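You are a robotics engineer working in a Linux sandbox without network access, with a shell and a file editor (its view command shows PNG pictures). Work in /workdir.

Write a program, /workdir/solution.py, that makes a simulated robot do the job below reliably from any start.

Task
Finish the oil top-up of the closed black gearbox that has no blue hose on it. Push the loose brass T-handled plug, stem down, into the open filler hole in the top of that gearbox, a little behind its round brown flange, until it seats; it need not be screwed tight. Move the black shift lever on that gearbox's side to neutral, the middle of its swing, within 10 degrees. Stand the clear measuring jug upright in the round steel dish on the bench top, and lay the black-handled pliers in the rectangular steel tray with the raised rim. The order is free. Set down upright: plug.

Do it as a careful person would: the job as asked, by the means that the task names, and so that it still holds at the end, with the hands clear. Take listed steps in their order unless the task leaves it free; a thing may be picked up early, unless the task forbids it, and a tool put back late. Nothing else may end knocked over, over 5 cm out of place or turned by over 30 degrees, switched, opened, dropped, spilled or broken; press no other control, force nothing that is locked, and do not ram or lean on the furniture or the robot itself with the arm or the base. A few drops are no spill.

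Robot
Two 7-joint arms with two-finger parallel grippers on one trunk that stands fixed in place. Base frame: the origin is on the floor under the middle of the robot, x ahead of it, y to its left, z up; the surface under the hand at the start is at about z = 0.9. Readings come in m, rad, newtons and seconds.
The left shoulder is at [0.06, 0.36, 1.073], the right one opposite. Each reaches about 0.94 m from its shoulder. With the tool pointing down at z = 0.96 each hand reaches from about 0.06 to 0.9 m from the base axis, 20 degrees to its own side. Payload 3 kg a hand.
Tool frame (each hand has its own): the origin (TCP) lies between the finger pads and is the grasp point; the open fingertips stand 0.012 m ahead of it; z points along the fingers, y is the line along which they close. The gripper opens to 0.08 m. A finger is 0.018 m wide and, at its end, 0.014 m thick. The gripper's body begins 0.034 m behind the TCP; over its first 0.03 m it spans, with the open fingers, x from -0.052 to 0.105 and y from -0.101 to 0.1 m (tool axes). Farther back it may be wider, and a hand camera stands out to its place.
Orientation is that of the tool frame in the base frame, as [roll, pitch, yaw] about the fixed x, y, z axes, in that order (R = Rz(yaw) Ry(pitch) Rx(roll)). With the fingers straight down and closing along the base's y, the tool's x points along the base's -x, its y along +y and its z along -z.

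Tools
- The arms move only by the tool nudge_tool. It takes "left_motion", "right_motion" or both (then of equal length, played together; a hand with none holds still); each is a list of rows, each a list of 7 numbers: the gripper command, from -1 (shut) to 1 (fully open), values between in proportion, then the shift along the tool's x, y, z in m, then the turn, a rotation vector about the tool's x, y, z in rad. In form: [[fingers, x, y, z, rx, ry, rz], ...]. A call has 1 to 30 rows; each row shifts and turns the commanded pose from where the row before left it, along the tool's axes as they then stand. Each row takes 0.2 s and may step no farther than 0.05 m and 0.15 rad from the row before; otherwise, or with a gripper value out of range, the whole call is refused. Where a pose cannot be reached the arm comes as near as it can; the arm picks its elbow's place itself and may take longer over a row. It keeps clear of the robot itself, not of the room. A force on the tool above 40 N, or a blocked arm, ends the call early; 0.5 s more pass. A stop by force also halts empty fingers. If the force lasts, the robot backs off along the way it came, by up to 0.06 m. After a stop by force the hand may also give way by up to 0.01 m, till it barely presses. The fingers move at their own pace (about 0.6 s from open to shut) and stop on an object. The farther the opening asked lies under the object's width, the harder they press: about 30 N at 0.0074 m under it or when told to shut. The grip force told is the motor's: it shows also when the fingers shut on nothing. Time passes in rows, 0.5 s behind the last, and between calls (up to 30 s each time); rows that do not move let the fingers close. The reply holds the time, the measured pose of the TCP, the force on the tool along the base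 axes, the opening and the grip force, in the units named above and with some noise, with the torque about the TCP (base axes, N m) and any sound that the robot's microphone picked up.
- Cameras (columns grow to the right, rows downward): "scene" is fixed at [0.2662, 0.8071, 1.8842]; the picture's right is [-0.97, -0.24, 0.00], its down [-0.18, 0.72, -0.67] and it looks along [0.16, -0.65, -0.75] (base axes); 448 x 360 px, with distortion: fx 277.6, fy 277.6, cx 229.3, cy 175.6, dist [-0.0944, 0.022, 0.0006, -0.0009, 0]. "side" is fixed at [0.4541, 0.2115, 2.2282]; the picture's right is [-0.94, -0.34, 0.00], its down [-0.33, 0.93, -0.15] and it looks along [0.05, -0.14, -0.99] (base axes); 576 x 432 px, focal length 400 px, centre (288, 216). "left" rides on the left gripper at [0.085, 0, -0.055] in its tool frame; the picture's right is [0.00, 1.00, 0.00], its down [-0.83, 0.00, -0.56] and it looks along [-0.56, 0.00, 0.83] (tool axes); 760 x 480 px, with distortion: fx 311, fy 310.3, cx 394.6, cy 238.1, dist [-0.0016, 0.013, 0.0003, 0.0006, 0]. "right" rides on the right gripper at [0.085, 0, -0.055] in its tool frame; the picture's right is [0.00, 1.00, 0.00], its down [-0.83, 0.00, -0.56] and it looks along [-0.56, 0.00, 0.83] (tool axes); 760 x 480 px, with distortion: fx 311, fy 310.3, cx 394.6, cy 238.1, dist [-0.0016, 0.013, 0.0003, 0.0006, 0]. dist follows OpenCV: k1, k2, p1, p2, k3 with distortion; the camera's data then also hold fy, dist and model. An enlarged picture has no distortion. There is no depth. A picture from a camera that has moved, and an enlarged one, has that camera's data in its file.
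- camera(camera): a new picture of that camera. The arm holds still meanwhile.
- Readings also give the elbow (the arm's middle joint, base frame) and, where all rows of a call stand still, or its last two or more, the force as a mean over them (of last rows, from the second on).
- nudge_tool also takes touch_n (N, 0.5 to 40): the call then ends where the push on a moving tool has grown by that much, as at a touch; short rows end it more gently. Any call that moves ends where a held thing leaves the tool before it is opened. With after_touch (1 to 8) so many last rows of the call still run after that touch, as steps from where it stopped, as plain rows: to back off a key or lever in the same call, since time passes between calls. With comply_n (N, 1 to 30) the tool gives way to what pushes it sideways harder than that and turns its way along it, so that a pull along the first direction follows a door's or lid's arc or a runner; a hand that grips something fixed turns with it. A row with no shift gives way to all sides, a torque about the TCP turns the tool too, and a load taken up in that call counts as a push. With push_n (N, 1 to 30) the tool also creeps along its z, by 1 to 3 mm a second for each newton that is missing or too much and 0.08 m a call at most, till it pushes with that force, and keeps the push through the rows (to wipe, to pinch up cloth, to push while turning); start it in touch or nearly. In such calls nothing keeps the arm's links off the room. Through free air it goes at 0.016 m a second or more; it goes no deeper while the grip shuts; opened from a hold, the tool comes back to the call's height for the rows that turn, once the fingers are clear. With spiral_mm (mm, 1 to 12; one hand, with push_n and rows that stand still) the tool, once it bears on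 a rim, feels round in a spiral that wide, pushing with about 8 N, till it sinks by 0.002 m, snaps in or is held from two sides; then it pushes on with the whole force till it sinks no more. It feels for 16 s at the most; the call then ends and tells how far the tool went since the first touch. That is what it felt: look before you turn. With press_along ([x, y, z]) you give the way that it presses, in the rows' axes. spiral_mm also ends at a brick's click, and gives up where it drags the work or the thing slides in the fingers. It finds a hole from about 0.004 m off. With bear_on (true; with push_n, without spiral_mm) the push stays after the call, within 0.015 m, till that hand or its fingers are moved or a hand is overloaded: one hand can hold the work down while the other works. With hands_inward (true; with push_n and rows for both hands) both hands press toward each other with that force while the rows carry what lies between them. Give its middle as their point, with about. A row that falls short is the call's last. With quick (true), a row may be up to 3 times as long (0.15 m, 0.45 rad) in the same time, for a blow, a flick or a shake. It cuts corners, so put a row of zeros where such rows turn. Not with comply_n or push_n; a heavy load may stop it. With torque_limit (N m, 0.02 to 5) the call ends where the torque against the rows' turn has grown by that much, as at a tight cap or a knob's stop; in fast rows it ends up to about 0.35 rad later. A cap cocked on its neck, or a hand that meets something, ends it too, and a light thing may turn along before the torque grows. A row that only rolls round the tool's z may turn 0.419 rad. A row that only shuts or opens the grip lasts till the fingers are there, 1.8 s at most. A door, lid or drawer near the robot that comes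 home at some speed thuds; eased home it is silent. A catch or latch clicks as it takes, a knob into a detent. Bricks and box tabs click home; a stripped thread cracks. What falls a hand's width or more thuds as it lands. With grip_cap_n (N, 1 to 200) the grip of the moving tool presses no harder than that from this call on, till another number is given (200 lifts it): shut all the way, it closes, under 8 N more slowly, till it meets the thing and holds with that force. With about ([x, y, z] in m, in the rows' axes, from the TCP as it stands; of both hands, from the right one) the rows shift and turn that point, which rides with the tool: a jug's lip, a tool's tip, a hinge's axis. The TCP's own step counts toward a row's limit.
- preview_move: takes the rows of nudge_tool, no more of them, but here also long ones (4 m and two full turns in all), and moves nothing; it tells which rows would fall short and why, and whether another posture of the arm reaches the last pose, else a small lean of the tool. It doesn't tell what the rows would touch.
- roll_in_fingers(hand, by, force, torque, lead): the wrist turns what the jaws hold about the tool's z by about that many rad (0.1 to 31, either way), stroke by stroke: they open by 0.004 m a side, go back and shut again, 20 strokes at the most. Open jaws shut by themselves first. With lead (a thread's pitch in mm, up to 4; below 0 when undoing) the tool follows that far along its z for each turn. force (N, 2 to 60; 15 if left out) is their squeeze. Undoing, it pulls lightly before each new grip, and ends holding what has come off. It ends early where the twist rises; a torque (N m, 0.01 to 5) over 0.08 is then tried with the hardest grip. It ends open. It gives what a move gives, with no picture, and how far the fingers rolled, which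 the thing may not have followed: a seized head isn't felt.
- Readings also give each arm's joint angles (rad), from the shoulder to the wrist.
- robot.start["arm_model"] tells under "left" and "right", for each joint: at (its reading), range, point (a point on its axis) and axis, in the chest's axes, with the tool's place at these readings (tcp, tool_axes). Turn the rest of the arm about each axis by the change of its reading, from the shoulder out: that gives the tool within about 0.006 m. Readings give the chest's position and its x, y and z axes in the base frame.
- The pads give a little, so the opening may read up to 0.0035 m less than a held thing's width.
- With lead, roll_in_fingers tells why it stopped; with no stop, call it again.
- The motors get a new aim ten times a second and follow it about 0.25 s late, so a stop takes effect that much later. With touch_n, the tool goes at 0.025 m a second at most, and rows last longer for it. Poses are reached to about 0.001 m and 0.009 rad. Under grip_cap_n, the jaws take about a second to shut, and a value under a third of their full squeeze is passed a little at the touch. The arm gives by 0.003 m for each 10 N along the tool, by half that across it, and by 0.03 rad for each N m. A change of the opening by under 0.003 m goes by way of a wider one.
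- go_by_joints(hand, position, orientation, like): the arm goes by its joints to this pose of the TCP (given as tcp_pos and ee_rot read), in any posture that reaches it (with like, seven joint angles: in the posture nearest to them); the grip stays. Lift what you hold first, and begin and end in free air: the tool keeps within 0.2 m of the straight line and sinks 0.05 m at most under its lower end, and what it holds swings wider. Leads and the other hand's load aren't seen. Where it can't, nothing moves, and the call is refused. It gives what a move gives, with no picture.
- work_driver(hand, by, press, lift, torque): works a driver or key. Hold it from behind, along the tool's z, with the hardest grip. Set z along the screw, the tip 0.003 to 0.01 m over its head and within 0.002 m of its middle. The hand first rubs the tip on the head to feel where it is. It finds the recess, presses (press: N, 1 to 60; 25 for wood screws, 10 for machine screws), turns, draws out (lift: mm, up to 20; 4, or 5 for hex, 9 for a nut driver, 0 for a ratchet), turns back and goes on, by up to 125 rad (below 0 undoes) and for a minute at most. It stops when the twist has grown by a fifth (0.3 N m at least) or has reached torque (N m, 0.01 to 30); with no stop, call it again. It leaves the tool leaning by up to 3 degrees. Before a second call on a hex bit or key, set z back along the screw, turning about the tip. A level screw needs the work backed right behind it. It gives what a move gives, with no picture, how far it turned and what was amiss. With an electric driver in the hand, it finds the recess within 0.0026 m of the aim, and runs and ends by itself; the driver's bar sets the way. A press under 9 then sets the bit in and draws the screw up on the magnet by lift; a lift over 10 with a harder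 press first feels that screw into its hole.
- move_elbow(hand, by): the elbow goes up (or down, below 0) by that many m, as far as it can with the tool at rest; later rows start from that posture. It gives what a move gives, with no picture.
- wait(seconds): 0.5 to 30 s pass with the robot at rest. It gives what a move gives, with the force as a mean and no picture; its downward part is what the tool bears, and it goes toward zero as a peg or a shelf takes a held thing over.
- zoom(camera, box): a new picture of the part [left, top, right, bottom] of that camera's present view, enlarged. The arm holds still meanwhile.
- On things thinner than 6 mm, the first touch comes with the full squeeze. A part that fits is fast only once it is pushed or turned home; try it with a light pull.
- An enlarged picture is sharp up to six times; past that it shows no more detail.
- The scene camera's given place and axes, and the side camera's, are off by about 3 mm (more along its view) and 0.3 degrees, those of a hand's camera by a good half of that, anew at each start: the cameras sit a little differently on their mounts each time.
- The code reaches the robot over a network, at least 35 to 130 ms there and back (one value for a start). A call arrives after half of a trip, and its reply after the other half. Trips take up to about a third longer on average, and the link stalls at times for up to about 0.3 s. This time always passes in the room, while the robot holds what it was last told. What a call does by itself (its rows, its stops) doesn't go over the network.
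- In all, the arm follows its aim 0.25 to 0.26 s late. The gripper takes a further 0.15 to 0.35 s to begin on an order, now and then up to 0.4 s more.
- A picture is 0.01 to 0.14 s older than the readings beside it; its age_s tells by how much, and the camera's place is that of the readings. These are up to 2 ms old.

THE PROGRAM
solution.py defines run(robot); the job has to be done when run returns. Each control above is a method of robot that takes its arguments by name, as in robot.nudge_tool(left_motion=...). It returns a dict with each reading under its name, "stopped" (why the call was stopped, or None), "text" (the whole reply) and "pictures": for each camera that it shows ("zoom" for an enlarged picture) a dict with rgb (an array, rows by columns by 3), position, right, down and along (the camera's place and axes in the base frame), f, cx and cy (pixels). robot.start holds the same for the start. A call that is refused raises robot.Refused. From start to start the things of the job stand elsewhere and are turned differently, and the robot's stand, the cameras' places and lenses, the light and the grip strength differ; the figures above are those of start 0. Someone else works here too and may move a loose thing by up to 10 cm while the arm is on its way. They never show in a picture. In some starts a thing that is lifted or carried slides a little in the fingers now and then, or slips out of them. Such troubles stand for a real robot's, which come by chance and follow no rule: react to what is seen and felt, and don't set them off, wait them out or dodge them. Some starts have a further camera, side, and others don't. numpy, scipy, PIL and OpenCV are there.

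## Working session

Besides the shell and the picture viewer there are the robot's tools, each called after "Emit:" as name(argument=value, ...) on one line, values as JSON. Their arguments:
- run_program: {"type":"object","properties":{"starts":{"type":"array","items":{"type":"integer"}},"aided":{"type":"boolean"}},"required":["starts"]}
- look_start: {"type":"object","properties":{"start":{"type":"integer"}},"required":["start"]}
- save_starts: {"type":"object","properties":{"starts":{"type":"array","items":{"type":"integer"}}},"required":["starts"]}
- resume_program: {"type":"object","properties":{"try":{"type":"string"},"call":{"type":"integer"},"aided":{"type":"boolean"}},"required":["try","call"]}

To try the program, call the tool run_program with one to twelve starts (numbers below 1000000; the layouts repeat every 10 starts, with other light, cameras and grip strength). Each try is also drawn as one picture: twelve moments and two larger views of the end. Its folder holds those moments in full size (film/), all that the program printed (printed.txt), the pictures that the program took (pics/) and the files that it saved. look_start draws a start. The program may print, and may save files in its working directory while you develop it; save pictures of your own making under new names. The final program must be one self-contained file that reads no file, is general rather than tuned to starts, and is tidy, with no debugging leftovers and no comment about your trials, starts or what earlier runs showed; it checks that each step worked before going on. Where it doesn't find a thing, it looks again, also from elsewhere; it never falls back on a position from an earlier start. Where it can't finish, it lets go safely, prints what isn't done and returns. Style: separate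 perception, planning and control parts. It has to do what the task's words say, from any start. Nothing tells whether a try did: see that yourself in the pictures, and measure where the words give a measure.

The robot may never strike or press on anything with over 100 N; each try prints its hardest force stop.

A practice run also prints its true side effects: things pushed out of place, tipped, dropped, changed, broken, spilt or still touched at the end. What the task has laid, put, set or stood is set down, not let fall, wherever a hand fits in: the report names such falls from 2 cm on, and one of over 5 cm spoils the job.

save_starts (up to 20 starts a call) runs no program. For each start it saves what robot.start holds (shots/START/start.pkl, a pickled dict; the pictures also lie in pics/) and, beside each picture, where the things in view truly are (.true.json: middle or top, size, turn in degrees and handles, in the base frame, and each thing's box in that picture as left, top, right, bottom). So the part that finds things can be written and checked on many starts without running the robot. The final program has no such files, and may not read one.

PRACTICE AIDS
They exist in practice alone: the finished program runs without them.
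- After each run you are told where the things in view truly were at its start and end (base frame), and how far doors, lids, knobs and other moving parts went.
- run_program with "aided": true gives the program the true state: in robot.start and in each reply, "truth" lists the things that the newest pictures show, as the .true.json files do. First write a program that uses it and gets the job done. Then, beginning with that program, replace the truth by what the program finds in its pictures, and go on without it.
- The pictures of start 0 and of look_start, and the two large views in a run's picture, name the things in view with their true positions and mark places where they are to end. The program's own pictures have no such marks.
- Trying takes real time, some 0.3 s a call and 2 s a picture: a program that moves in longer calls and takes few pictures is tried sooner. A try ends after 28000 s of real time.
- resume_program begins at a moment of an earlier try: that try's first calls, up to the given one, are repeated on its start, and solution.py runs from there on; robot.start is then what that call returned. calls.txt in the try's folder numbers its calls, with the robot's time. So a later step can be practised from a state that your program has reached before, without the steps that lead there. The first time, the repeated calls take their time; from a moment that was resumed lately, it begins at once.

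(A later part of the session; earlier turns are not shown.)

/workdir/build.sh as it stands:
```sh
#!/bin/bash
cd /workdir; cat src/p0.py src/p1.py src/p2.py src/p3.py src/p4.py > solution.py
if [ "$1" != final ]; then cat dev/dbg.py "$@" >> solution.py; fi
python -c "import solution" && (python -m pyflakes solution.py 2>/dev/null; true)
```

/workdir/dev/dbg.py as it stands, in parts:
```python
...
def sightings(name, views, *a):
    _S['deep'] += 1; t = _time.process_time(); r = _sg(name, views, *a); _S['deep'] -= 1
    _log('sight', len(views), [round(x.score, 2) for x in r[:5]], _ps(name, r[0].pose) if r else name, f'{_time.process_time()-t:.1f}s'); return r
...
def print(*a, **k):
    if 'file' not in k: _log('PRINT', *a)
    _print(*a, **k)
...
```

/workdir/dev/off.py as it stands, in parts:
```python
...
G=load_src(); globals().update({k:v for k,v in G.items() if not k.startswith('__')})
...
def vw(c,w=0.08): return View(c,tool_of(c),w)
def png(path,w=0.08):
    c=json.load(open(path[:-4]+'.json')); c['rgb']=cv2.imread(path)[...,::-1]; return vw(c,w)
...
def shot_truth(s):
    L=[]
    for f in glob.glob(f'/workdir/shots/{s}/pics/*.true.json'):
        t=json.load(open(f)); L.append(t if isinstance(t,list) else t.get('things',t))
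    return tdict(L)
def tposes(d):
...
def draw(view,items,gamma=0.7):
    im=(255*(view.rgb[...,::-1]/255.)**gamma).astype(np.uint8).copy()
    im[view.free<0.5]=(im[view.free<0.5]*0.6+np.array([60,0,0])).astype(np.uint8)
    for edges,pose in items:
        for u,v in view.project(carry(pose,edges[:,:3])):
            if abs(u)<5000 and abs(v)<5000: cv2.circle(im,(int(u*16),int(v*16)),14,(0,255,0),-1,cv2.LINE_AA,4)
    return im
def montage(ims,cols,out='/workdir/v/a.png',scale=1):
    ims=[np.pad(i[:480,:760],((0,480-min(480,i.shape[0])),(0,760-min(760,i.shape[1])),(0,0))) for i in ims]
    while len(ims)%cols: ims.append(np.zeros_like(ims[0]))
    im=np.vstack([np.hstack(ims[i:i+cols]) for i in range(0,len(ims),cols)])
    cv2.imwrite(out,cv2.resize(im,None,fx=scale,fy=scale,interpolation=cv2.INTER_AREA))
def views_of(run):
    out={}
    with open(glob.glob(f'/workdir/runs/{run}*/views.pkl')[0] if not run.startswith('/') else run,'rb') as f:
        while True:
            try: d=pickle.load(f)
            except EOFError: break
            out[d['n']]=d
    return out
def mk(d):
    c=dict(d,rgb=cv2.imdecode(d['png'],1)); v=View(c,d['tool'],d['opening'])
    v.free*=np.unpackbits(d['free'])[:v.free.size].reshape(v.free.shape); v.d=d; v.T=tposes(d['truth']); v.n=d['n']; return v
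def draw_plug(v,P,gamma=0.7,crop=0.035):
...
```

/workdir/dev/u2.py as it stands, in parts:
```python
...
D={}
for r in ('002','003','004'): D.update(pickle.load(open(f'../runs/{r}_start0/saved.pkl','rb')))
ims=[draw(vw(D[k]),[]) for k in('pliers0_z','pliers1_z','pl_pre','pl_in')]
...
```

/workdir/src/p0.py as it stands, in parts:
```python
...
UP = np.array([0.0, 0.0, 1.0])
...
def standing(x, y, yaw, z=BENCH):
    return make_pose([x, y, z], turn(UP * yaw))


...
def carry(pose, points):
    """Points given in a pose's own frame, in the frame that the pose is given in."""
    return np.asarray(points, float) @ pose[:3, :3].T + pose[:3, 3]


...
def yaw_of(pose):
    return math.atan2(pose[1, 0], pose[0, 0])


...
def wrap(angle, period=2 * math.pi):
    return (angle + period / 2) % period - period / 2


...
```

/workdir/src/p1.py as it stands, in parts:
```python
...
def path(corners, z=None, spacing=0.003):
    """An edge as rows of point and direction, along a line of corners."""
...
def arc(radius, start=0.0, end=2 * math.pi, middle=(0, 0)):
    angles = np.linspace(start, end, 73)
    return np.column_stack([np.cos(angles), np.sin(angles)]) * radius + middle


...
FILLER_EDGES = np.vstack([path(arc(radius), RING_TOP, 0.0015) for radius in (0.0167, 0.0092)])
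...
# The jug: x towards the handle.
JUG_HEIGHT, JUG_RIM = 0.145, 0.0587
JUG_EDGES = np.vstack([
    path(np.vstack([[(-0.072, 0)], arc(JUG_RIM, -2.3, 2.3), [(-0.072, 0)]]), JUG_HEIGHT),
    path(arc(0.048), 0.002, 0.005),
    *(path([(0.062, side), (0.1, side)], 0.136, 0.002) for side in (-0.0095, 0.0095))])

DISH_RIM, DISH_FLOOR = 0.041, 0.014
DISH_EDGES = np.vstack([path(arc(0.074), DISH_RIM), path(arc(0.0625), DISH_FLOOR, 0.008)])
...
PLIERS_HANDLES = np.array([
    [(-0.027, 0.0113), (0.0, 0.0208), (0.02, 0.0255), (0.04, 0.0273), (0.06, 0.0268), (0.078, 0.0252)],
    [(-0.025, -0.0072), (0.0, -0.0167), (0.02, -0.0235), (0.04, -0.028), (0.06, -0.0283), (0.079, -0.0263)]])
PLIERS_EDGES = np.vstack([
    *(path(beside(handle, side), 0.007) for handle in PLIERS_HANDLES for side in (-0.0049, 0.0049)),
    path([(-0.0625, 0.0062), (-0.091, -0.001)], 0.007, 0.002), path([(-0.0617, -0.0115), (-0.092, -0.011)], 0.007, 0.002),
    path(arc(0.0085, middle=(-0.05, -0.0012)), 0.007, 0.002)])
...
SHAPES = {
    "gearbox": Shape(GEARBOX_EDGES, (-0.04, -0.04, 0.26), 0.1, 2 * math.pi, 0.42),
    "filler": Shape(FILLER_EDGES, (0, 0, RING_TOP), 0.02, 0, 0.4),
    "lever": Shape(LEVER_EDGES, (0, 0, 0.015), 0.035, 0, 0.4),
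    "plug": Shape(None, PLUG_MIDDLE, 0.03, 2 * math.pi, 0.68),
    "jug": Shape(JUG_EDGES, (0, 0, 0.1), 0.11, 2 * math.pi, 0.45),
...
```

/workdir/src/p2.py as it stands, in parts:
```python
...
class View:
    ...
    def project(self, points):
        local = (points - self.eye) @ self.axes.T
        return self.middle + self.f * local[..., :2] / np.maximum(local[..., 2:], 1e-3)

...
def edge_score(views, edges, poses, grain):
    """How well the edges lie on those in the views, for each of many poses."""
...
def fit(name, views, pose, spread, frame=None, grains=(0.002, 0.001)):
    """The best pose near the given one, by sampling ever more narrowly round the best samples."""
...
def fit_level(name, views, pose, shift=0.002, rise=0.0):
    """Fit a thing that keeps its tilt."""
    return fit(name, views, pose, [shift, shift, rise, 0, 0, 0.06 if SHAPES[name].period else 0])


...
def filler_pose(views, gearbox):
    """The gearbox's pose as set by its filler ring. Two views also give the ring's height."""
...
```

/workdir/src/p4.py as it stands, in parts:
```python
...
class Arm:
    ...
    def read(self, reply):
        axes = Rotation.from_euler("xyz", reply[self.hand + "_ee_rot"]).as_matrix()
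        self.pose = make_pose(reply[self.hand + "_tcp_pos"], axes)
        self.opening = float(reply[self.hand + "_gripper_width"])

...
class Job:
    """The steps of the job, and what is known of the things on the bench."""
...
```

View /workdir/v/a.png

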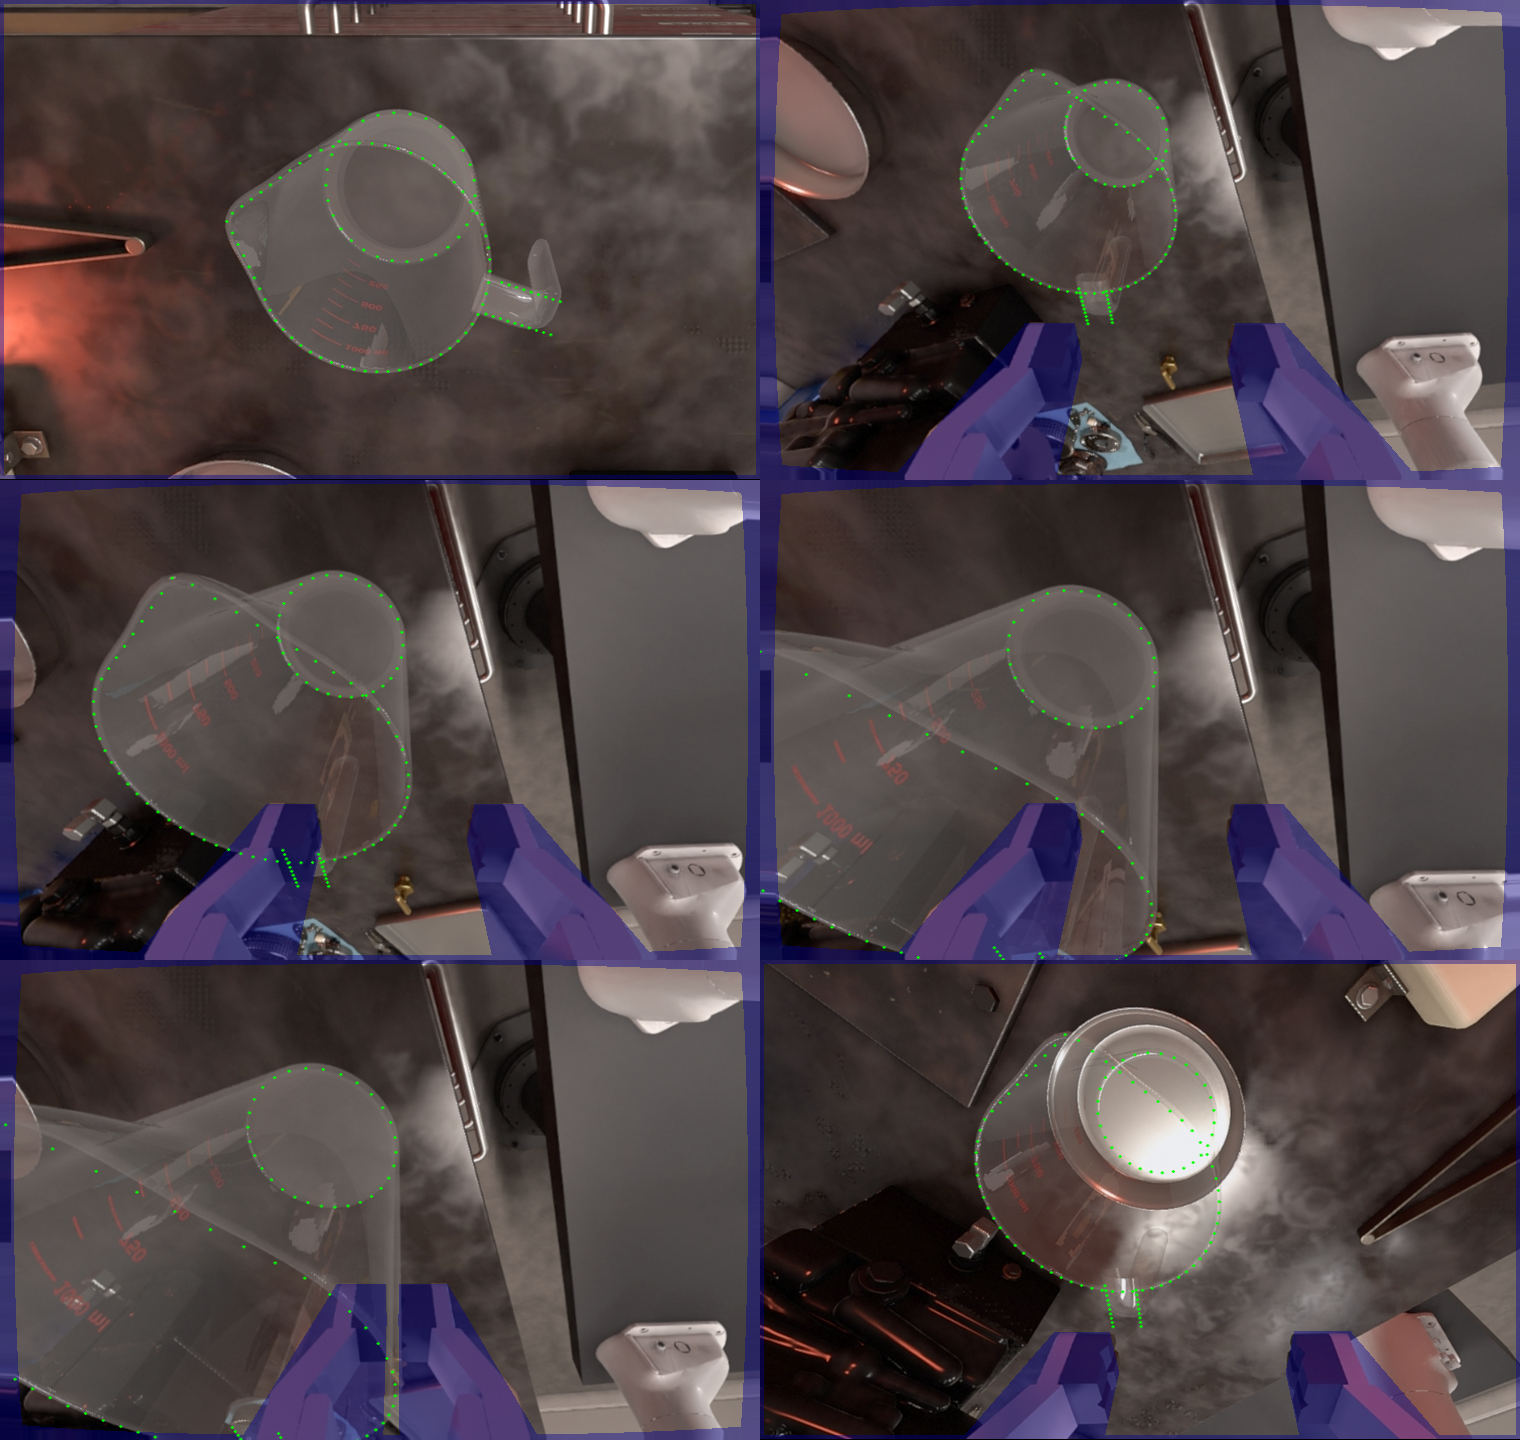

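```bash
cd /workdir/dev && cat > u4.py <<'E'
from off import *
V=views_of('012_start13')
ims=[]
for n,z in ((8,0.145),(25,0.145),(28,0.145),(8,0.003),(25,0.003),(55,0.003)):
    v=mk(V[n]); P=v.T['jug']; s=2800
    xs=np.arange(-0.085,0.11,1/s); ys=np.arange(0.07,-0.07,-1/s)
    g=np.dstack(list(np.meshgrid(xs,ys))+[np.full((len(ys),len(xs)),z)])
    im=cv2.remap(v.rgb[...,::-1].copy(),v.project(carry(P,g)).astype(np.float32),None,cv2.INTER_CUBIC)
    im=np.clip((im-35.)*2.4,0,255).astype(np.uint8)
    E=JUG_EDGES[np.abs(JUG_EDGES[:,2]-z)<0.012]
    for x,y in E[::2,:2]: cv2.circle(im,(int((x+0.085)*s),int((0.07-y)*s)),1,(0,255,0),-1)
    for x in np.arange(-0.08,0.11,0.01):
        for y in np.arange(-0.06,0.07,0.01): cv2.circle(im,(int((x+0.085)*s),int((0.07-y)*s)),1,(0,255,255),-1)
    ims.append(im)
cv2.imwrite('../v/a.png',np.vstack([np.hstack(ims[:3]),np.hstack(ims[3:])]))
E
python u4.py
```

```text
(no output)
```

View /workdir/v/a.png

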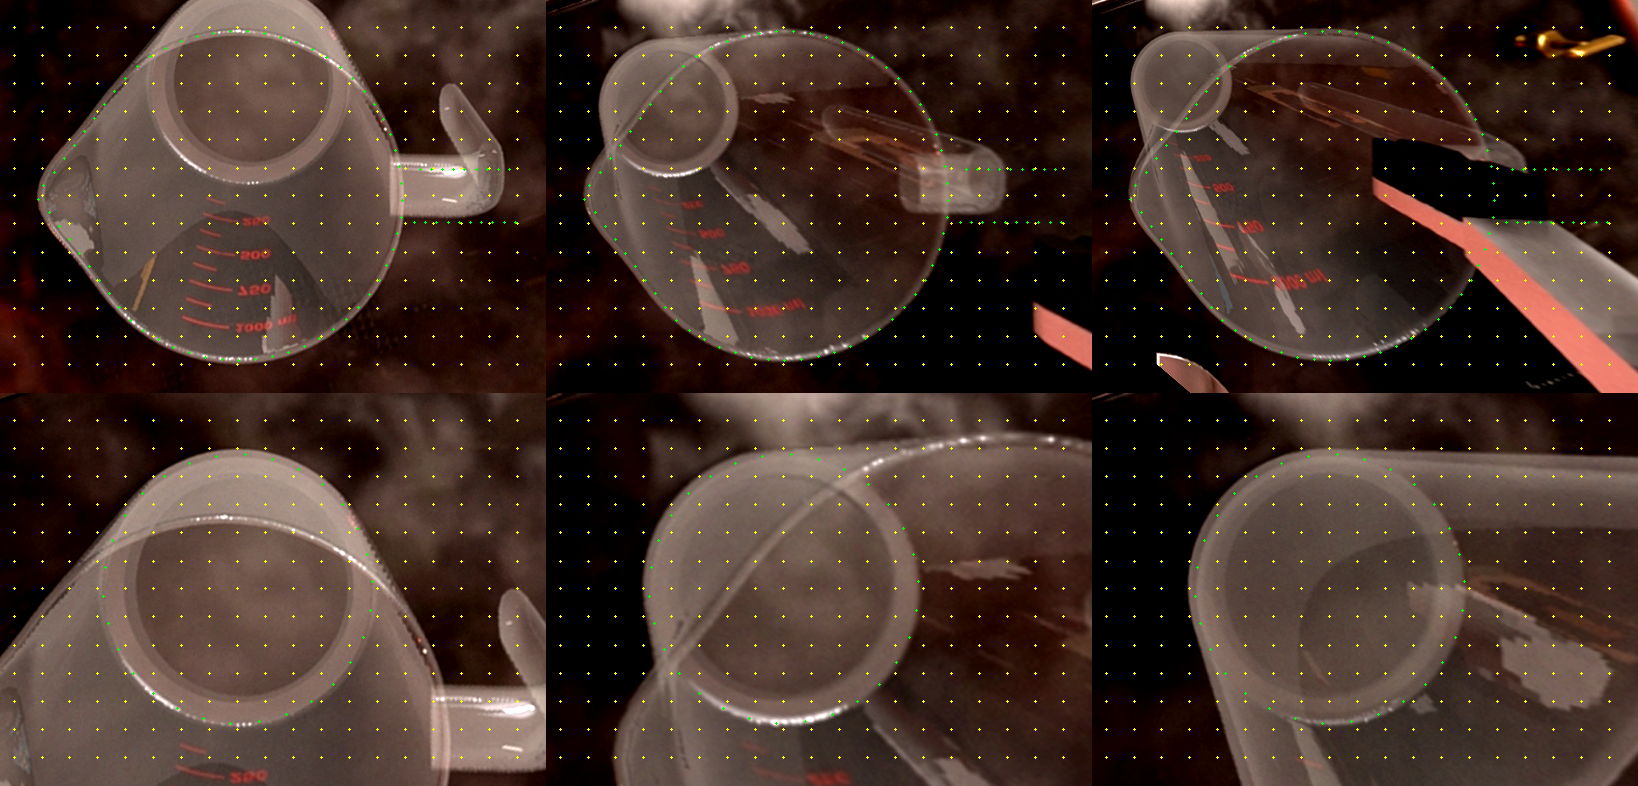

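```bash
cd /workdir/dev && cat > u5.py <<'E'
from off import *
from scipy.optimize import minimize
V=views_of('012_start13')
S=[(mk(V[n]),None) for n in (4,8,25,28,53,55,58,61,68)]
S=[(v,v.T['jug']) for v,_ in S]
D={}
for r in ('002','003'): D.update(pickle.load(open(f'../runs/{r}_start0/saved.pkl','rb')))
T0=tposes(shot_truth(0))['jug']
S+=[(vw(D[k]),T0) for k in('jug0_z','jug1_z','jug2_z')]
for s in range(0,20,2):
    T=tposes(shot_truth(s)).get('jug')
    if T is not None: S.append((png(f'../shots/{s}/pics/000_right.png'),T))
def parts(p):
    R,z,L,a,w,zs,rb,zb,hw,hz,h0,h1,ri=p
    rim=np.vstack([[(-L,0),(-L+0.002,-w)],arc(R,-a,a),[(-L+0.002,w),(-L,0)]])
    zz=np.full(len(rim),z); zz[[0,1,-1,-2]]=zs
    return [path(np.column_stack([rim,zz])),path(arc(rb),zb,0.005),np.vstack([path([(h0,s),(h1,s)],hz,0.002) for s in(-hw,hw)]),path(arc(ri),0.001,0.01)]
p=np.array([0.0598,0.144,0.0712,2.3,0.007,0.144,0.0495,0.005,0.0095,0.128,0.06,0.092,0.039])
st=np.array([.0004,.001,.0007,.04,.001,.002,.0005,.001,.0005,.002,0,0,.0005])
def setshape(p): G['SHAPES']['jug']=SHAPES['jug']._replace(edges=np.vstack(parts(p)[:3]))
for it in range(3):
    setshape(p)
    P=[fit('jug',[v],T,[.001,.001,0,0,0,.02]).pose for v,T in S]
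    def sc(p):
        E=np.vstack(parts(p)); return np.mean([edge_score([v],E,Q[None],0.001)[0] for (v,_),Q in zip(S,P)])
    b=sc(p)
    for rep in range(3):
        for i in range(len(p)):
            for sg in(1,-1):
                while st[i]:
                    q=p.copy(); q[i]+=sg*st[i]; c=sc(q)
                    if c>b+2e-4: p,b=q,c
                    else: break
    print(b,p)
setshape(p)
for (v,T),Q in zip(S,P):
    f=fit_level('jug',[v],T); l=fit('jug',[v],f.pose,[0.004]*3+[0.1]*3,grains=(0.004,0.002,0.001))
    print(getattr(v,'n',''),'%.2f'%f.score,np.round(1e3*(f.pose-T)[:3,3],1),'%.0f'%np.degrees(wrap(yaw_of(f.pose)-yaw_of(T))),'| %.2f'%l.score,np.round(1e3*(l.pose-T)[:3,3],1),[round(edge_score([v],e,f.pose[None],0.001)[0],2) for e in parts(p)])
E
python u5.py | sed 's/np.float64//g'
```

```text
0.7205723656273512 [0.0598 0.145  0.0719 2.34   0.007  0.144  0.0495 0.002  0.0105 0.128  0.06   0.092  0.0405]
0.7477014427364069 [0.0598 0.145  0.0719 2.38   0.007  0.144  0.0495 0.002  0.011  0.13   0.06   0.092  0.0405]
0.7571376432452969 [0.0598 0.145  0.0719 2.42   0.007  0.144  0.0495 0.002  0.011  0.13   0.06   0.092  0.0405]
4 0.93 [ 0.4 -1.2 -0. ] -1 | 0.95 [-0.5 -1.1 -0.1] [(0.95), (0.89), (0.94), (0.57)]
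8 1.02 [-0.1 -0.4  0. ] -1 | 1.03 [-0.6 -0.4  0.8] [(1.0), (0.99), (1.0), (0.66)]
25 0.96 [-0.4 -0.4  0. ] -1 | 0.98 [-0.5 -0.7 -0.2] [(1.01), (0.9), (0.84), (0.69)]
28 0.94 [-0.6 -0.5  0. ] -0 | 0.95 [-0.4 -1.2 -0.4] [(1.12), (0.87), (0.16), (0.72)]
53 0.89 [-0.5 -0.2  0. ] -5 | 0.95 [-0.2 -0.5 -0.5] [(0.95), (0.83), (0.12), (0.76)]
55 0.82 [-0.6 -1.5  0. ] 6 | 0.82 [-0.5 -1.2  0.1] [(0.55), (0.92), (0.0), (0.67)]
58 0.70 [-0.6 -1.3 -0. ] -6 | 0.75 [-0.1 -1.7  0.2] [(0.31), (0.93), (0.22), (-0.0)]
61 0.32 [2.  4.3 0. ] 12 | 0.44 [  2.2 -23.5   1.6] [(0.19), (0.37), (0.05), (0.03)]
68 0.62 [-0.1 -0.4 -0. ] -1 | 0.51 [-8.4 -4.3  3.9] [(0.74), (0.53), (0.29), (-0.14)]
 0.98 [-1.8 -0.2  0. ] 1 | 1.04 [-2.1 -0.2 -0.7] [(1.02), (0.93), (1.0), (0.62)]
 0.93 [-1.4 -0.   0. ] -0 | 0.81 [ 6.6  2.  -4.1] [(0.96), (0.63), (1.24), (0.81)]
 0.38 [ 3.4 -3.2  0. ] -3 | 0.65 [-3.   2.4 -3.9] [(0.23), (0.73), (0.33), (0.85)]
 0.78 [-1.2 -0.8  0. ] 0 | 0.79 [-1.7 -1.7  0.7] [(0.84), (0.55), (0.96), (0.76)]
 0.84 [-0.  -1.7  0. ] -0 | 0.85 [-0.2 -1.1  0.3] [(0.89), (0.72), (0.89), (0.74)]
 0.11 [3.9 0.9 0. ] -1 | 0.12 [-10.5  -3.5  -3.7] [(0.0), (0.0), (0.74), (0.0)]
 0.88 [0.8 0.3 0. ] -0 | 0.92 [1.2 0.2 2.3] [(1.07), (0.64), (0.78), (0.91)]
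 0.91 [-2.3 -0.3  0. ] 0 | 0.93 [-3.3 -0.3 -0.8] [(0.99), (0.7), (0.99), (0.73)]
 0.84 [-0.   2.2  0. ] 0 | 0.87 [-0.1  1.8 -3.4] [(0.83), (0.79), (1.0), (0.7)]
 0.80 [ 0.4 -0.9  0. ] -0 | 0.77 [8.3 5.8 0.7] [(0.96), (0.54), (0.79), (0.99)]
 0.78 [-1.7 -0.9 -0. ] -0 | 0.81 [5.6 5.9 2.5] [(0.98), (0.4), (0.79), (0.91)]
 0.71 [0.1 0.7 0. ] 0 | 0.73 [ 0.7 10.3 -0.8] [(0.89), (0.33), (0.7), (0.92)]
 0.93 [-0.5 -0.7  0. ] 0 | 0.96 [-1.4  0.1  0.1] [(0.97), (0.8), (1.04), (0.65)]
```

```bash
cd /workdir && python - <<'E'
import re
s=open('src/p1.py').read()
a=s.index("JUG_HEIGHT, JUG_RIM"); b=s.index("DISH_RIM, DISH_FLOOR")
s=s[:a]+'''JUG_HEIGHT, JUG_RIM = 0.145, 0.0598
JUG_SPOUT = np.array([(-0.07, 0.007), (-0.072, 0), (-0.07, -0.007)])
JUG_EDGES = np.vstack([
    path(np.vstack([JUG_SPOUT[1:], arc(JUG_RIM, -2.4, 2.4), JUG_SPOUT[:2]]), JUG_HEIGHT),
    path(arc(0.0495), 0.002, 0.005), path(arc(0.0405), 0.001, 0.015),
    *(path([(0.06, side), (0.092, side)], 0.13, 0.002) for side in (-0.0107, 0.0107))])

'''+s[b:]
open('src/p1.py','w').write(s)
E
cd dev && cat > u6.py <<'E'
from off import *
V=views_of('012_start13')
S=[(mk(V[n]),None) for n in (3,4)]
S=[(v,v.T['pliers']) for v,_ in S]
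D={}
for r in ('002','003','004'): D.update(pickle.load(open(f'../runs/{r}_start0/saved.pkl','rb')))
T0=standing(0.5585,0.378,np.radians(83.6))
S+=[(vw(D[k]),T0) for k in('pliers0_z','pliers1_z','pl_pre')]
for s in range(0,20,2):
    T=tposes(shot_truth(s)).get('pliers')
    if T is not None: S.append((png(f'../shots/{s}/pics/000_left.png'),T))
N=[mk(V[n]) for n in (4,9,72,84)]
H=PLIERS_HANDLES
def rungs(xs,ys,half=0.005): return [path([(x,y-half),(x,y+half)],0.007,0.004) for x in xs for y in ys]
def model(k):
    E=[PLIERS_EDGES]
    if k>=1: E+=[path([h[-1]+(0,-0.004),h[-1]+(0,0.004)],0.007,0.001) for h in H]
    if k>=2: E+=rungs(np.arange(0.086,0.11,0.004),(0.025,-0.026),0.008)
    if k>=3: E+=rungs(np.arange(-0.125,-0.104,0.004),(-0.006,),0.01)
    return np.vstack(E)
for k in range(4):
    G['SHAPES']['pliers']=SHAPES['pliers']._replace(edges=model(k))
    print(k,len(model(k)),'true',np.round([fit_level('pliers',[v],T).score for v,T in S],2))
    print('    false',[np.round([f.score for f in sightings('pliers',[v],{},np.array([.4,-.6]),(.15,.15))[:2]],2) for v in N])
E
python u6.py
```

```text
0 200 true [0.63 0.53 0.85 0.79 0.84 0.67 0.6  0.65 0.64 0.72 0.69 0.63 0.68 0.64 0.65]
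    false [array([0.63, 0.58]), array([0.68, 0.67]), array([0.49, 0.49]), array([0.49, 0.48])]
1 216 true [0.56 0.52 0.63 0.73 0.84 0.64 0.6  0.66 0.64 0.67 0.63 0.63 0.68 0.64 0.65]
    false [array([0.54, 0.52]), array([0.6 , 0.53]), array([0.48, 0.43]), array([0.48, 0.44])]
2 272 true [0.46 0.47 0.57 0.66 0.84 0.53 0.5  0.54 0.53 0.56 0.51 0.53 0.56 0.53 0.53]
    false [array([0.39, 0.38]), array([0.42, 0.42]), array([0.46, 0.35]), array([0.45, 0.32])]
3 302 true [0.41 0.43 0.55 0.62 0.79 0.47 0.45 0.48 0.47 0.5  0.47 0.48 0.5  0.47 0.48]
    false [array([0.36, 0.35]), array([0.38, 0.35]), array([0.35, 0.35]), array([0.34, 0.34])]
```

```bash
cd /workdir/dev && sed -n '/^\[134/,$p' ../runs/012_start13/log.txt | cut -c1-190 | head -44; cat > u7.py <<'E'
from off import *
V=views_of('012_start13'); print(sorted(k for k in V if k>120))
ims=[]
for n in (10,127,130,132,134,143):
    if n not in V: continue
    v=mk(V[n]); P=v.T['plug']; im=draw_plug(v,P,1.0)
    v2=mk(V[n]); v2.rgb=np.dstack([(v.brass*255).astype(np.uint8)]*3); im2=draw_plug(v2,P,1.0)
    ims.append(np.pad(np.hstack([im[:,190:570],im2[:,190:570]]),0))
montage(ims,3,scale=0.75)
E
python u7.py
```

```text
[134 170.8]   fit [134] 0.68 plug (0.4400,0.0033,0.8972) y93 t2 err[-1.   3.3 -2.8] 3
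[135 172.7]    mv r 6  [0.4405 0.0021 0.9884] w 0.0073 j7 -0.808  
[136 176.2]    mv r 14  [0.441  0.001  1.2812] w 0.0073 j7 -0.829  
[137 178.8]    mv r 10  [ 0.6151 -0.1064  1.2801] w 0.0073 j7 -1.096  
[138 178.8]   fit [138] 0.94 filler (0.6164,-0.1050,0.9000) y1 t0 err[-0.6 -2.5 -0. ] 1
[139 180.0]    mv r 2  [ 0.6171 -0.1061  1.2441] w 0.0073 j7 -1.096  
[140 180.0]   fit [138, 140] 0.88 filler (0.6165,-0.1051,0.9000) y1 t0 err[-0.5 -2.6 -0. ] 1
[141 180.0]   fit [141] 0.92 plug (0.6175,-0.1044,1.2124) y91 t1 err[ 0.5  3.6 -2.6] 3
[141 180.0] held same plug (0.6171,-0.1048,1.2127) y91 t0 err[ 0.1  3.2 -2.3] 3 [-1.2  0.9 31.4]
[142 181.7]    mv r 3  [ 0.6177 -0.106   1.2322] w 0.0073 j7 -1.096  
[143 182.5]    mv r 1  [ 0.6159 -0.1067  1.2295] w 0.0073 j7 -1.098  
[144 183.3]    mv r 1  [ 0.6166 -0.1062  1.2294] w 0.0073 j7 -1.098  
[145 184.1]    mv r 1  [ 0.6168 -0.1062  1.2293] w 0.0073 j7 -1.096  
[146 184.9]    mv r 1  [ 0.6162 -0.1078  1.2297] w 0.0073 j7 -1.094  
[147 186.6]    mv r 6 {'touch_n': 5} [ 0.6161 -0.107   1.2227] w 0.0073 j7 -1.093 STOP touch 
[148 188.0]    mv r 4 {'push_n': 15} [ 0.6161 -0.107   1.2227] w 0.0073 j7 -1.093  
[149 189.7]    mv r 1 {'grip_cap_n': 200} [ 0.616  -0.107   1.2226] w 0.0362 j7 -1.091  
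[150 190.9]    mv r 3  [ 0.6167 -0.1069  1.2486] w 0.0362 j7 -1.091  
[152 192.2]    mv r 2  [ 0.617  -0.1064  1.3237] w 0.0362 j7 -1.086  
[153 192.2] sight 1 [0.87, 0.57] plug (0.6162,-0.1037,1.1890) y90 t0 err[-0.8  0.3  0. ] 1 0.1s
[153 192.2]   fit [153] 0.86 plug (0.6163,-0.1047,1.1913) y89 t1 err[-0.7 -0.7  2.3] -0
[153 192.2]   fit [153] 0.87 plug (0.6161,-0.1037,1.1890) y89 t0 err[-0.9  0.3  0. ] 0
[153 192.2]   fit [153] 0.90 plug (0.6161,-0.1009,1.1838) y89 t2 err[-0.9  3.1 -5.2] 0
[153 192.2]   fit [151, 153] 0.88 plug (0.6165,-0.1020,1.1862) y89 t0 err[-0.5  2.  -2.8] -0
[153 192.2] PRINT plug: the plug does not rest where it should
[154 196.0]    mv r 13  [ 0.3103 -0.2697  1.3719] w 0.0362 j7 0.244  
[155 197.2]    mv r 1 {'grip_cap_n': 200} [ 0.3101 -0.2697  1.3719] w 0.0802 j7 0.246  
[157 197.2] sight 2 [0.8, 0.77, 0.41, 0.41] plug (0.6160,-0.1036,1.1890) y88 t0 err[-1.   0.4  0. ] -1 0.5s
[158 197.2] sight 1 [0.88, 0.55] plug (0.6163,-0.1037,1.1890) y89 t0 err[-0.7  0.3  0. ] 0 0.1s
[158 197.2]   fit [158] 0.89 plug (0.6164,-0.1037,1.1890) y90 t0 err[-0.6  0.3  0. ] 1
[158 197.2]   fit [158] 0.89 plug (0.6164,-0.1038,1.1890) y88 t0 err[-0.6  0.2  0. ] -1
[158 197.2]   fit [158] 0.89 plug (0.6213,-0.1013,1.1884) y94 t7 err[ 4.3  2.7 -0.6] 5
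[158 197.2] plans plug 3 [('r', np.float64(4.76), 88), ('r', np.float64(5.73), 88), ('r', np.float64(5.94), 88)] 0.0s
[159 197.2] preview {'stopped': None, 'every row is in reach': ''} every row is in reach
[160 202.1]    mv r 13  [ 0.6165 -0.1038  1.3287] w 0.0359 j7 -1.096  
[161 202.1] sight 1 [0.82, 0.57] plug (0.6163,-0.1036,1.1890) y88 t0 err[-0.7  0.4  0. ] -1 0.1s
[161 202.1]   fit [161] 0.82 plug (0.6164,-0.1036,1.1890) y89 t0 err[-0.6  0.4  0. ] -0
[161 202.1]   fit [161] 0.82 plug (0.6163,-0.1036,1.1890) y89 t0 err[-0.7  0.4 -0. ] -0
[161 202.1]   fit [161] 0.84 plug (0.6160,-0.1009,1.1840) y88 t2 err[-1.   3.1 -5. ] -1
[162 203.9]    mv r 4  [ 0.6164 -0.1031  1.2543] w 0.0359 j7 -1.105  
[163 203.9]   fit [163] 0.86 plug (0.6165,-0.1034,1.1890) y90 t0 err[-0.5  0.6  0. ] 1
[163 203.9]   fit [161, 163] 0.86 plug (0.6167,-0.1015,1.1853) y90 t0 err[-0.3  2.5 -3.7] 1
[164 206.4]    mv r 8 {'touch_n': 3} [ 0.6157 -0.1003  1.2155] w 0.0359 j7 -1.119  
[165 206.4]   fit [165] 0.86 plug (0.6165,-0.1000,1.1853) y89 t0 err[-0.5  4.  -3.7] 0
[127, 130, 132, 134, 138, 140, 141, 151, 153, 156, 157, 158, 161, 163, 165, 172, 173, 174, 177, 180, 182, 189, 190, 191, 194, 196, 198, 205, 206, 207, 210, 212, 214]
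```

View /workdir/v/a.png

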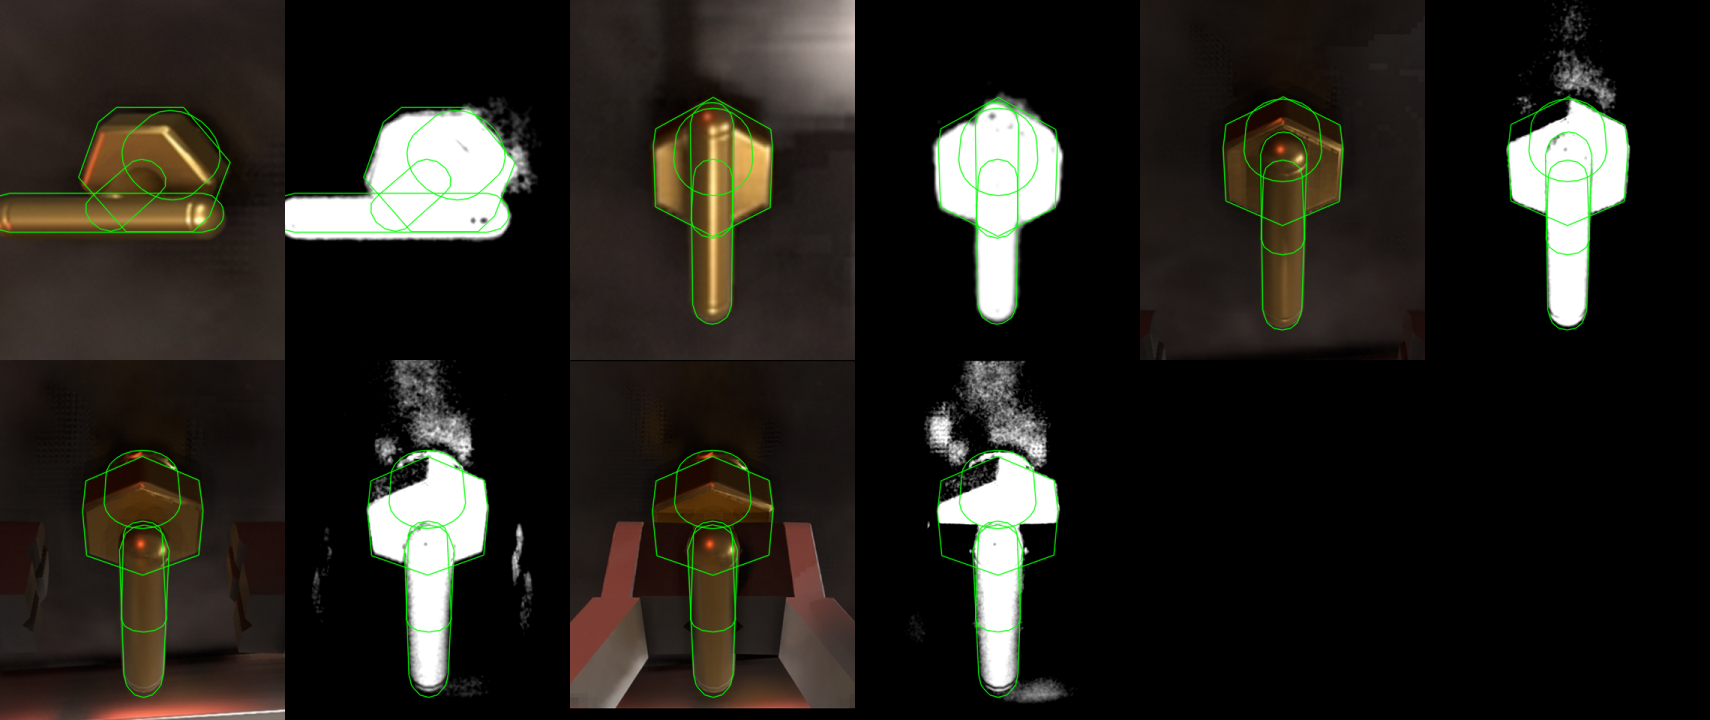

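```bash
cd /workdir && grep -n "^14[0-9]\|^15[0-2]" runs/012_start13/calls.txt | cut -c1-150; cat > dev/e8.py <<'E'
def _run(robot):
    job=Job(robot); arm=job.arms['right']; arm.asked_opening=0
    def show(tag,r): print(tag, r['right_tcp_pos'], r['right_ft_force'], r['right_gripper_width'], r['stopped'], '|', [l for l in r['text'].split('\n') if not l.startswith(('left','right','chest','t:'))])
    def where():
        r=robot.camera(camera='right'); print('   plug',[ (t['centre'],t['tilt'],t['foot_top_z']) for t in r['truth'] if 'plug' in t['name']])
    show('touch',robot.nudge_tool(right_motion=[[-1,0,0,0.003,0,0,0]]*6,touch_n=3)); where()
    show('spiral',robot.nudge_tool(right_motion=[[-1,0,0,0,0,0,0]],push_n=12,spiral_mm=6)); where()
    show('wait',robot.wait(seconds=0.5))
    show('spiral2',robot.nudge_tool(right_motion=[[-1,0,0,0,0,0,0]],push_n=12,spiral_mm=4)); where()
    show('wait',robot.wait(seconds=0.5))
    show('open',robot.nudge_tool(right_motion=[[-0.1,0,0,0,0,0,0]])); where()
    show('up',robot.nudge_tool(right_motion=[[-0.1,0,0,-0.01,0,0,0]]*3)); where()
E
./build.sh dev/e8.py
```

```text
140:140 180.1 s zoom
141:141 180.4 s zoom
142:142 181.7 s nudge_tool
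143:143 182.5 s nudge_tool
144:144 183.3 s nudge_tool
145:145 184.1 s nudge_tool
146:146 184.9 s nudge_tool
147:147 186.6 s nudge_tool
148:148 188.0 s nudge_tool
149:149 189.7 s nudge_tool
150:150 190.9 s nudge_tool
151:151 191.0 s zoom
152:152 192.2 s nudge_tool
```

Emit:
resume_program(try="012_start13", call=146, aided=true)

```text
start 13: the program ran to its end; ended at 230 s after 15 calls; force stops 0; side effects: none; picture: runs/013_start13/film.png
truly, at the start (base frame, m): oil filler plug middle [0.44, 0.0, 0.918], turned -90.0 degrees; bolted gearbox middle [0.686, -0.12, 1.065], turned 90.0 degrees; bolted shift lever middle [0.615, -0.217, 1.171], turned to 31.9 degrees (shut -32.0, open 32.0); measuring jug middle [0.372, -0.318, 0.972], turned 71.0 degrees; parts dish top [0.623, -0.459, 0.914], turned -153.0 degrees; circlip pliers middle [0.571, 0.219, 0.905], turned -90.0 degrees; drying tray top [0.42, 0.194, 0.901], turned -83.0 degrees; bolted output coupling middle [0.52, -0.14, 1.112], turned to 0.0 degrees (shut 0.0, open 360.0)
truly, at the end (base frame, m): oil filler plug middle [0.624, -0.114, 1.212], turned -93.0 degrees; bolted gearbox middle [0.686, -0.12, 1.065], turned 90.0 degrees; bolted shift lever middle [0.611, -0.217, 1.172], turned to 0.0 degrees (shut -32.0, open 32.0); measuring jug middle [0.609, -0.449, 0.986], turned 131.0 degrees; parts dish top [0.623, -0.459, 0.914], turned -153.0 degrees; circlip pliers middle [0.571, 0.219, 0.905], turned -90.0 degrees; drying tray top [0.42, 0.194, 0.901], turned -83.0 degrees; bolted output coupling middle [0.52, -0.14, 1.112], turned to 0.0 degrees (shut 0.0, open 360.0); bolt shank middle [0.7, -0.27, 1.148], slid to 0.0 (shut 0.0, open 0.063); bolt shank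 middle [0.7, 0.057, 1.149], slid to 0.0 (shut 0.0, open 0.042); outer mounting bolt middle [0.7, 0.083, 1.149], turned to 0.0 degrees (shut 0.0, open 9474.0); inner mounting bolt middle [0.7, -0.307, 1.148], turned to 0.0 degrees (shut 0.0, open 14283.0); bolted input shaft middle [0.846, -0.14, 1.112], turned to 0.0 degrees (shut 0.0, open 360.0); clutch spring middle [0.865, 0.125, 1.165], turned -82.0 degrees; clutch spring middle [0.867, 0.115, 1.142], turned -82.0 degrees; clutch spring middle [0.862, 0.147, 1.189], turned -82.0 degrees
truly, parts that move: bolted shift lever turns from -32 (shut) to 32 (open) degrees: 31.9 at the start, 0 to 31.9 on the way, 0 at the end; bolted output coupling turns from 0 (shut) to 360 (open) degrees: 0 at the start, 0 to 0 on the way, 0 at the end; bolt shank slides from 0 (shut) to 63 (open) mm: 0 at the start, 0 to 0 on the way, 0 at the end; inner mounting bolt turns from 0 (shut) to 14283 (open) degrees: 0 at the start, 0 to 0 on the way, 0 at the end; bolted input shaft turns from 0 (shut) to 360 (open) degrees: 0 at the start, 0 to 0 on the way, 0 at the end; bolt shank slides from 0 (shut) to 42 (open) mm: 0 at the start, 0 to 0 on the way, 0 at the end; outer mounting bolt turns from 0 (shut) to 9474 (open) degrees: 0 at the start, 0 to 0 on the way, 0 at the end; spanners drawer slides from 0 (shut) to 400 (open) mm: 0 at the start, 0 to 0 on the way, 0 at the end
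touch [0.6167, -0.1078, 1.2229] [-0.2, -0.1, 0.1] 0.0074 stopped in row 5 (right hand): the force on the tool changed by as much as was asked; the commanded pose now lies on the row's line, as far along as the tool got | ["stopped in row 5 (right hand): the force on the tool changed by as much as was asked; the commanded pose now lies on the row's line, as far along as the tool got"]
   plug [([0.617, -0.11, 1.212], 2, [1.193, 1.232])]
spiral [0.6234, -0.1113, 1.2231] [-1.5, 1.4, 6.8] 0.0074 None | ['the right tool went since the first touch: [0.007, -0.0036, 0.0]']
   plug [([0.624, -0.113, 1.213], 4, [1.192, 1.233])]
wait [0.6234, -0.1116, 1.2231] [-0.7, 1.5, 6.9] 0.0074 None | []
spiral2 [0.623, -0.1131, 1.2228] [-0.2, -2.3, 7.3] 0.0074 None | ['the right tool went since the first touch: [-0.0005, -0.0015, -0.0002]']
   plug [([0.623, -0.115, 1.213], 4, [1.193, 1.233])]
wait [0.623, -0.113, 1.2228] [0.8, -3.0, 7.7] 0.0074 None | []
open [0.6229, -0.1128, 1.2227] [-0.5, 0.6, 0.4] 0.0365 None | []
   plug [([0.624, -0.114, 1.212], 0, [1.194, 1.231])]
up [0.6215, -0.1119, 1.2485] [0.9, -0.1, -0.1] 0.0365 None | []
   plug [([0.624, -0.114, 1.212], 0, [1.194, 1.231])]
```

```bash
cd /workdir/dev && cat > u8.py <<'E'
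from off import *
V=views_of('012_start13')
ims=[]
gb=V[138]['truth']['bolted gearbox']['centre']; T=standing(gb[0]-.069,gb[1]+.017,0); print(T[:3,3])
for n in (138,140):
    v=mk(V[n]); f=filler_pose([v],T); print(n,f.score,1e3*(f.pose-T)[:3,3],v.eye)
    ims.append(draw(v,[(FILLER_EDGES,f.pose)],0.6))
D={}
for r in ('002','003','004'): D.update(pickle.load(open(f'../runs/{r}_start0/saved.pkl','rb')))
T=standing(.617,.047,0)
for k in ('hole0_z','hole1_z','hole2_z','hole3_z','hole4_z','plug_over_z'):
    v=vw(D[k],0.008 if 'plug' in k else .08); f=filler_pose([v],T); print(k,'%.2f'%f.score,1e3*(f.pose-T)[:3,3],v.eye-T[:3,3]-UP*.294)
    if k in('hole2_z','hole3_z','hole4_z','plug_over_z'): ims.append(draw(v,[(FILLER_EDGES,f.pose)],0.6))
montage(ims,2)
E
python u8.py
```

```text
[ 0.617 -0.103  0.9  ]
138 0.936923776877616 [-0.5859 -1.975   0.    ] [ 0.6107 -0.1912  1.3346]
140 0.8637113232441651 [-0.4549 -2.2715  0.    ] [ 0.6124 -0.1911  1.2987]
hole0_z 1.11 [ 0.2305 -0.8638  0.    ] [-0.1388  0.0003  0.1999]
hole1_z 1.16 [ 0.1897 -1.4819  0.    ] [-0.1177  0.0016  0.2102]
hole2_z 0.98 [-0.1533  0.0421  0.    ] [0.0005 0.2053 0.0736]
hole3_z 0.61 [-0.4368  5.1755  0.    ] [0.0007 0.3484 0.0386]
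hole4_z 1.28 [-0.2779 -0.8234  0.    ] [0.0001 0.0799 0.1777]
plug_over_z 0.81 [-0.0206 -0.5695  0.    ] [0.0008 0.0868 0.0978]
```

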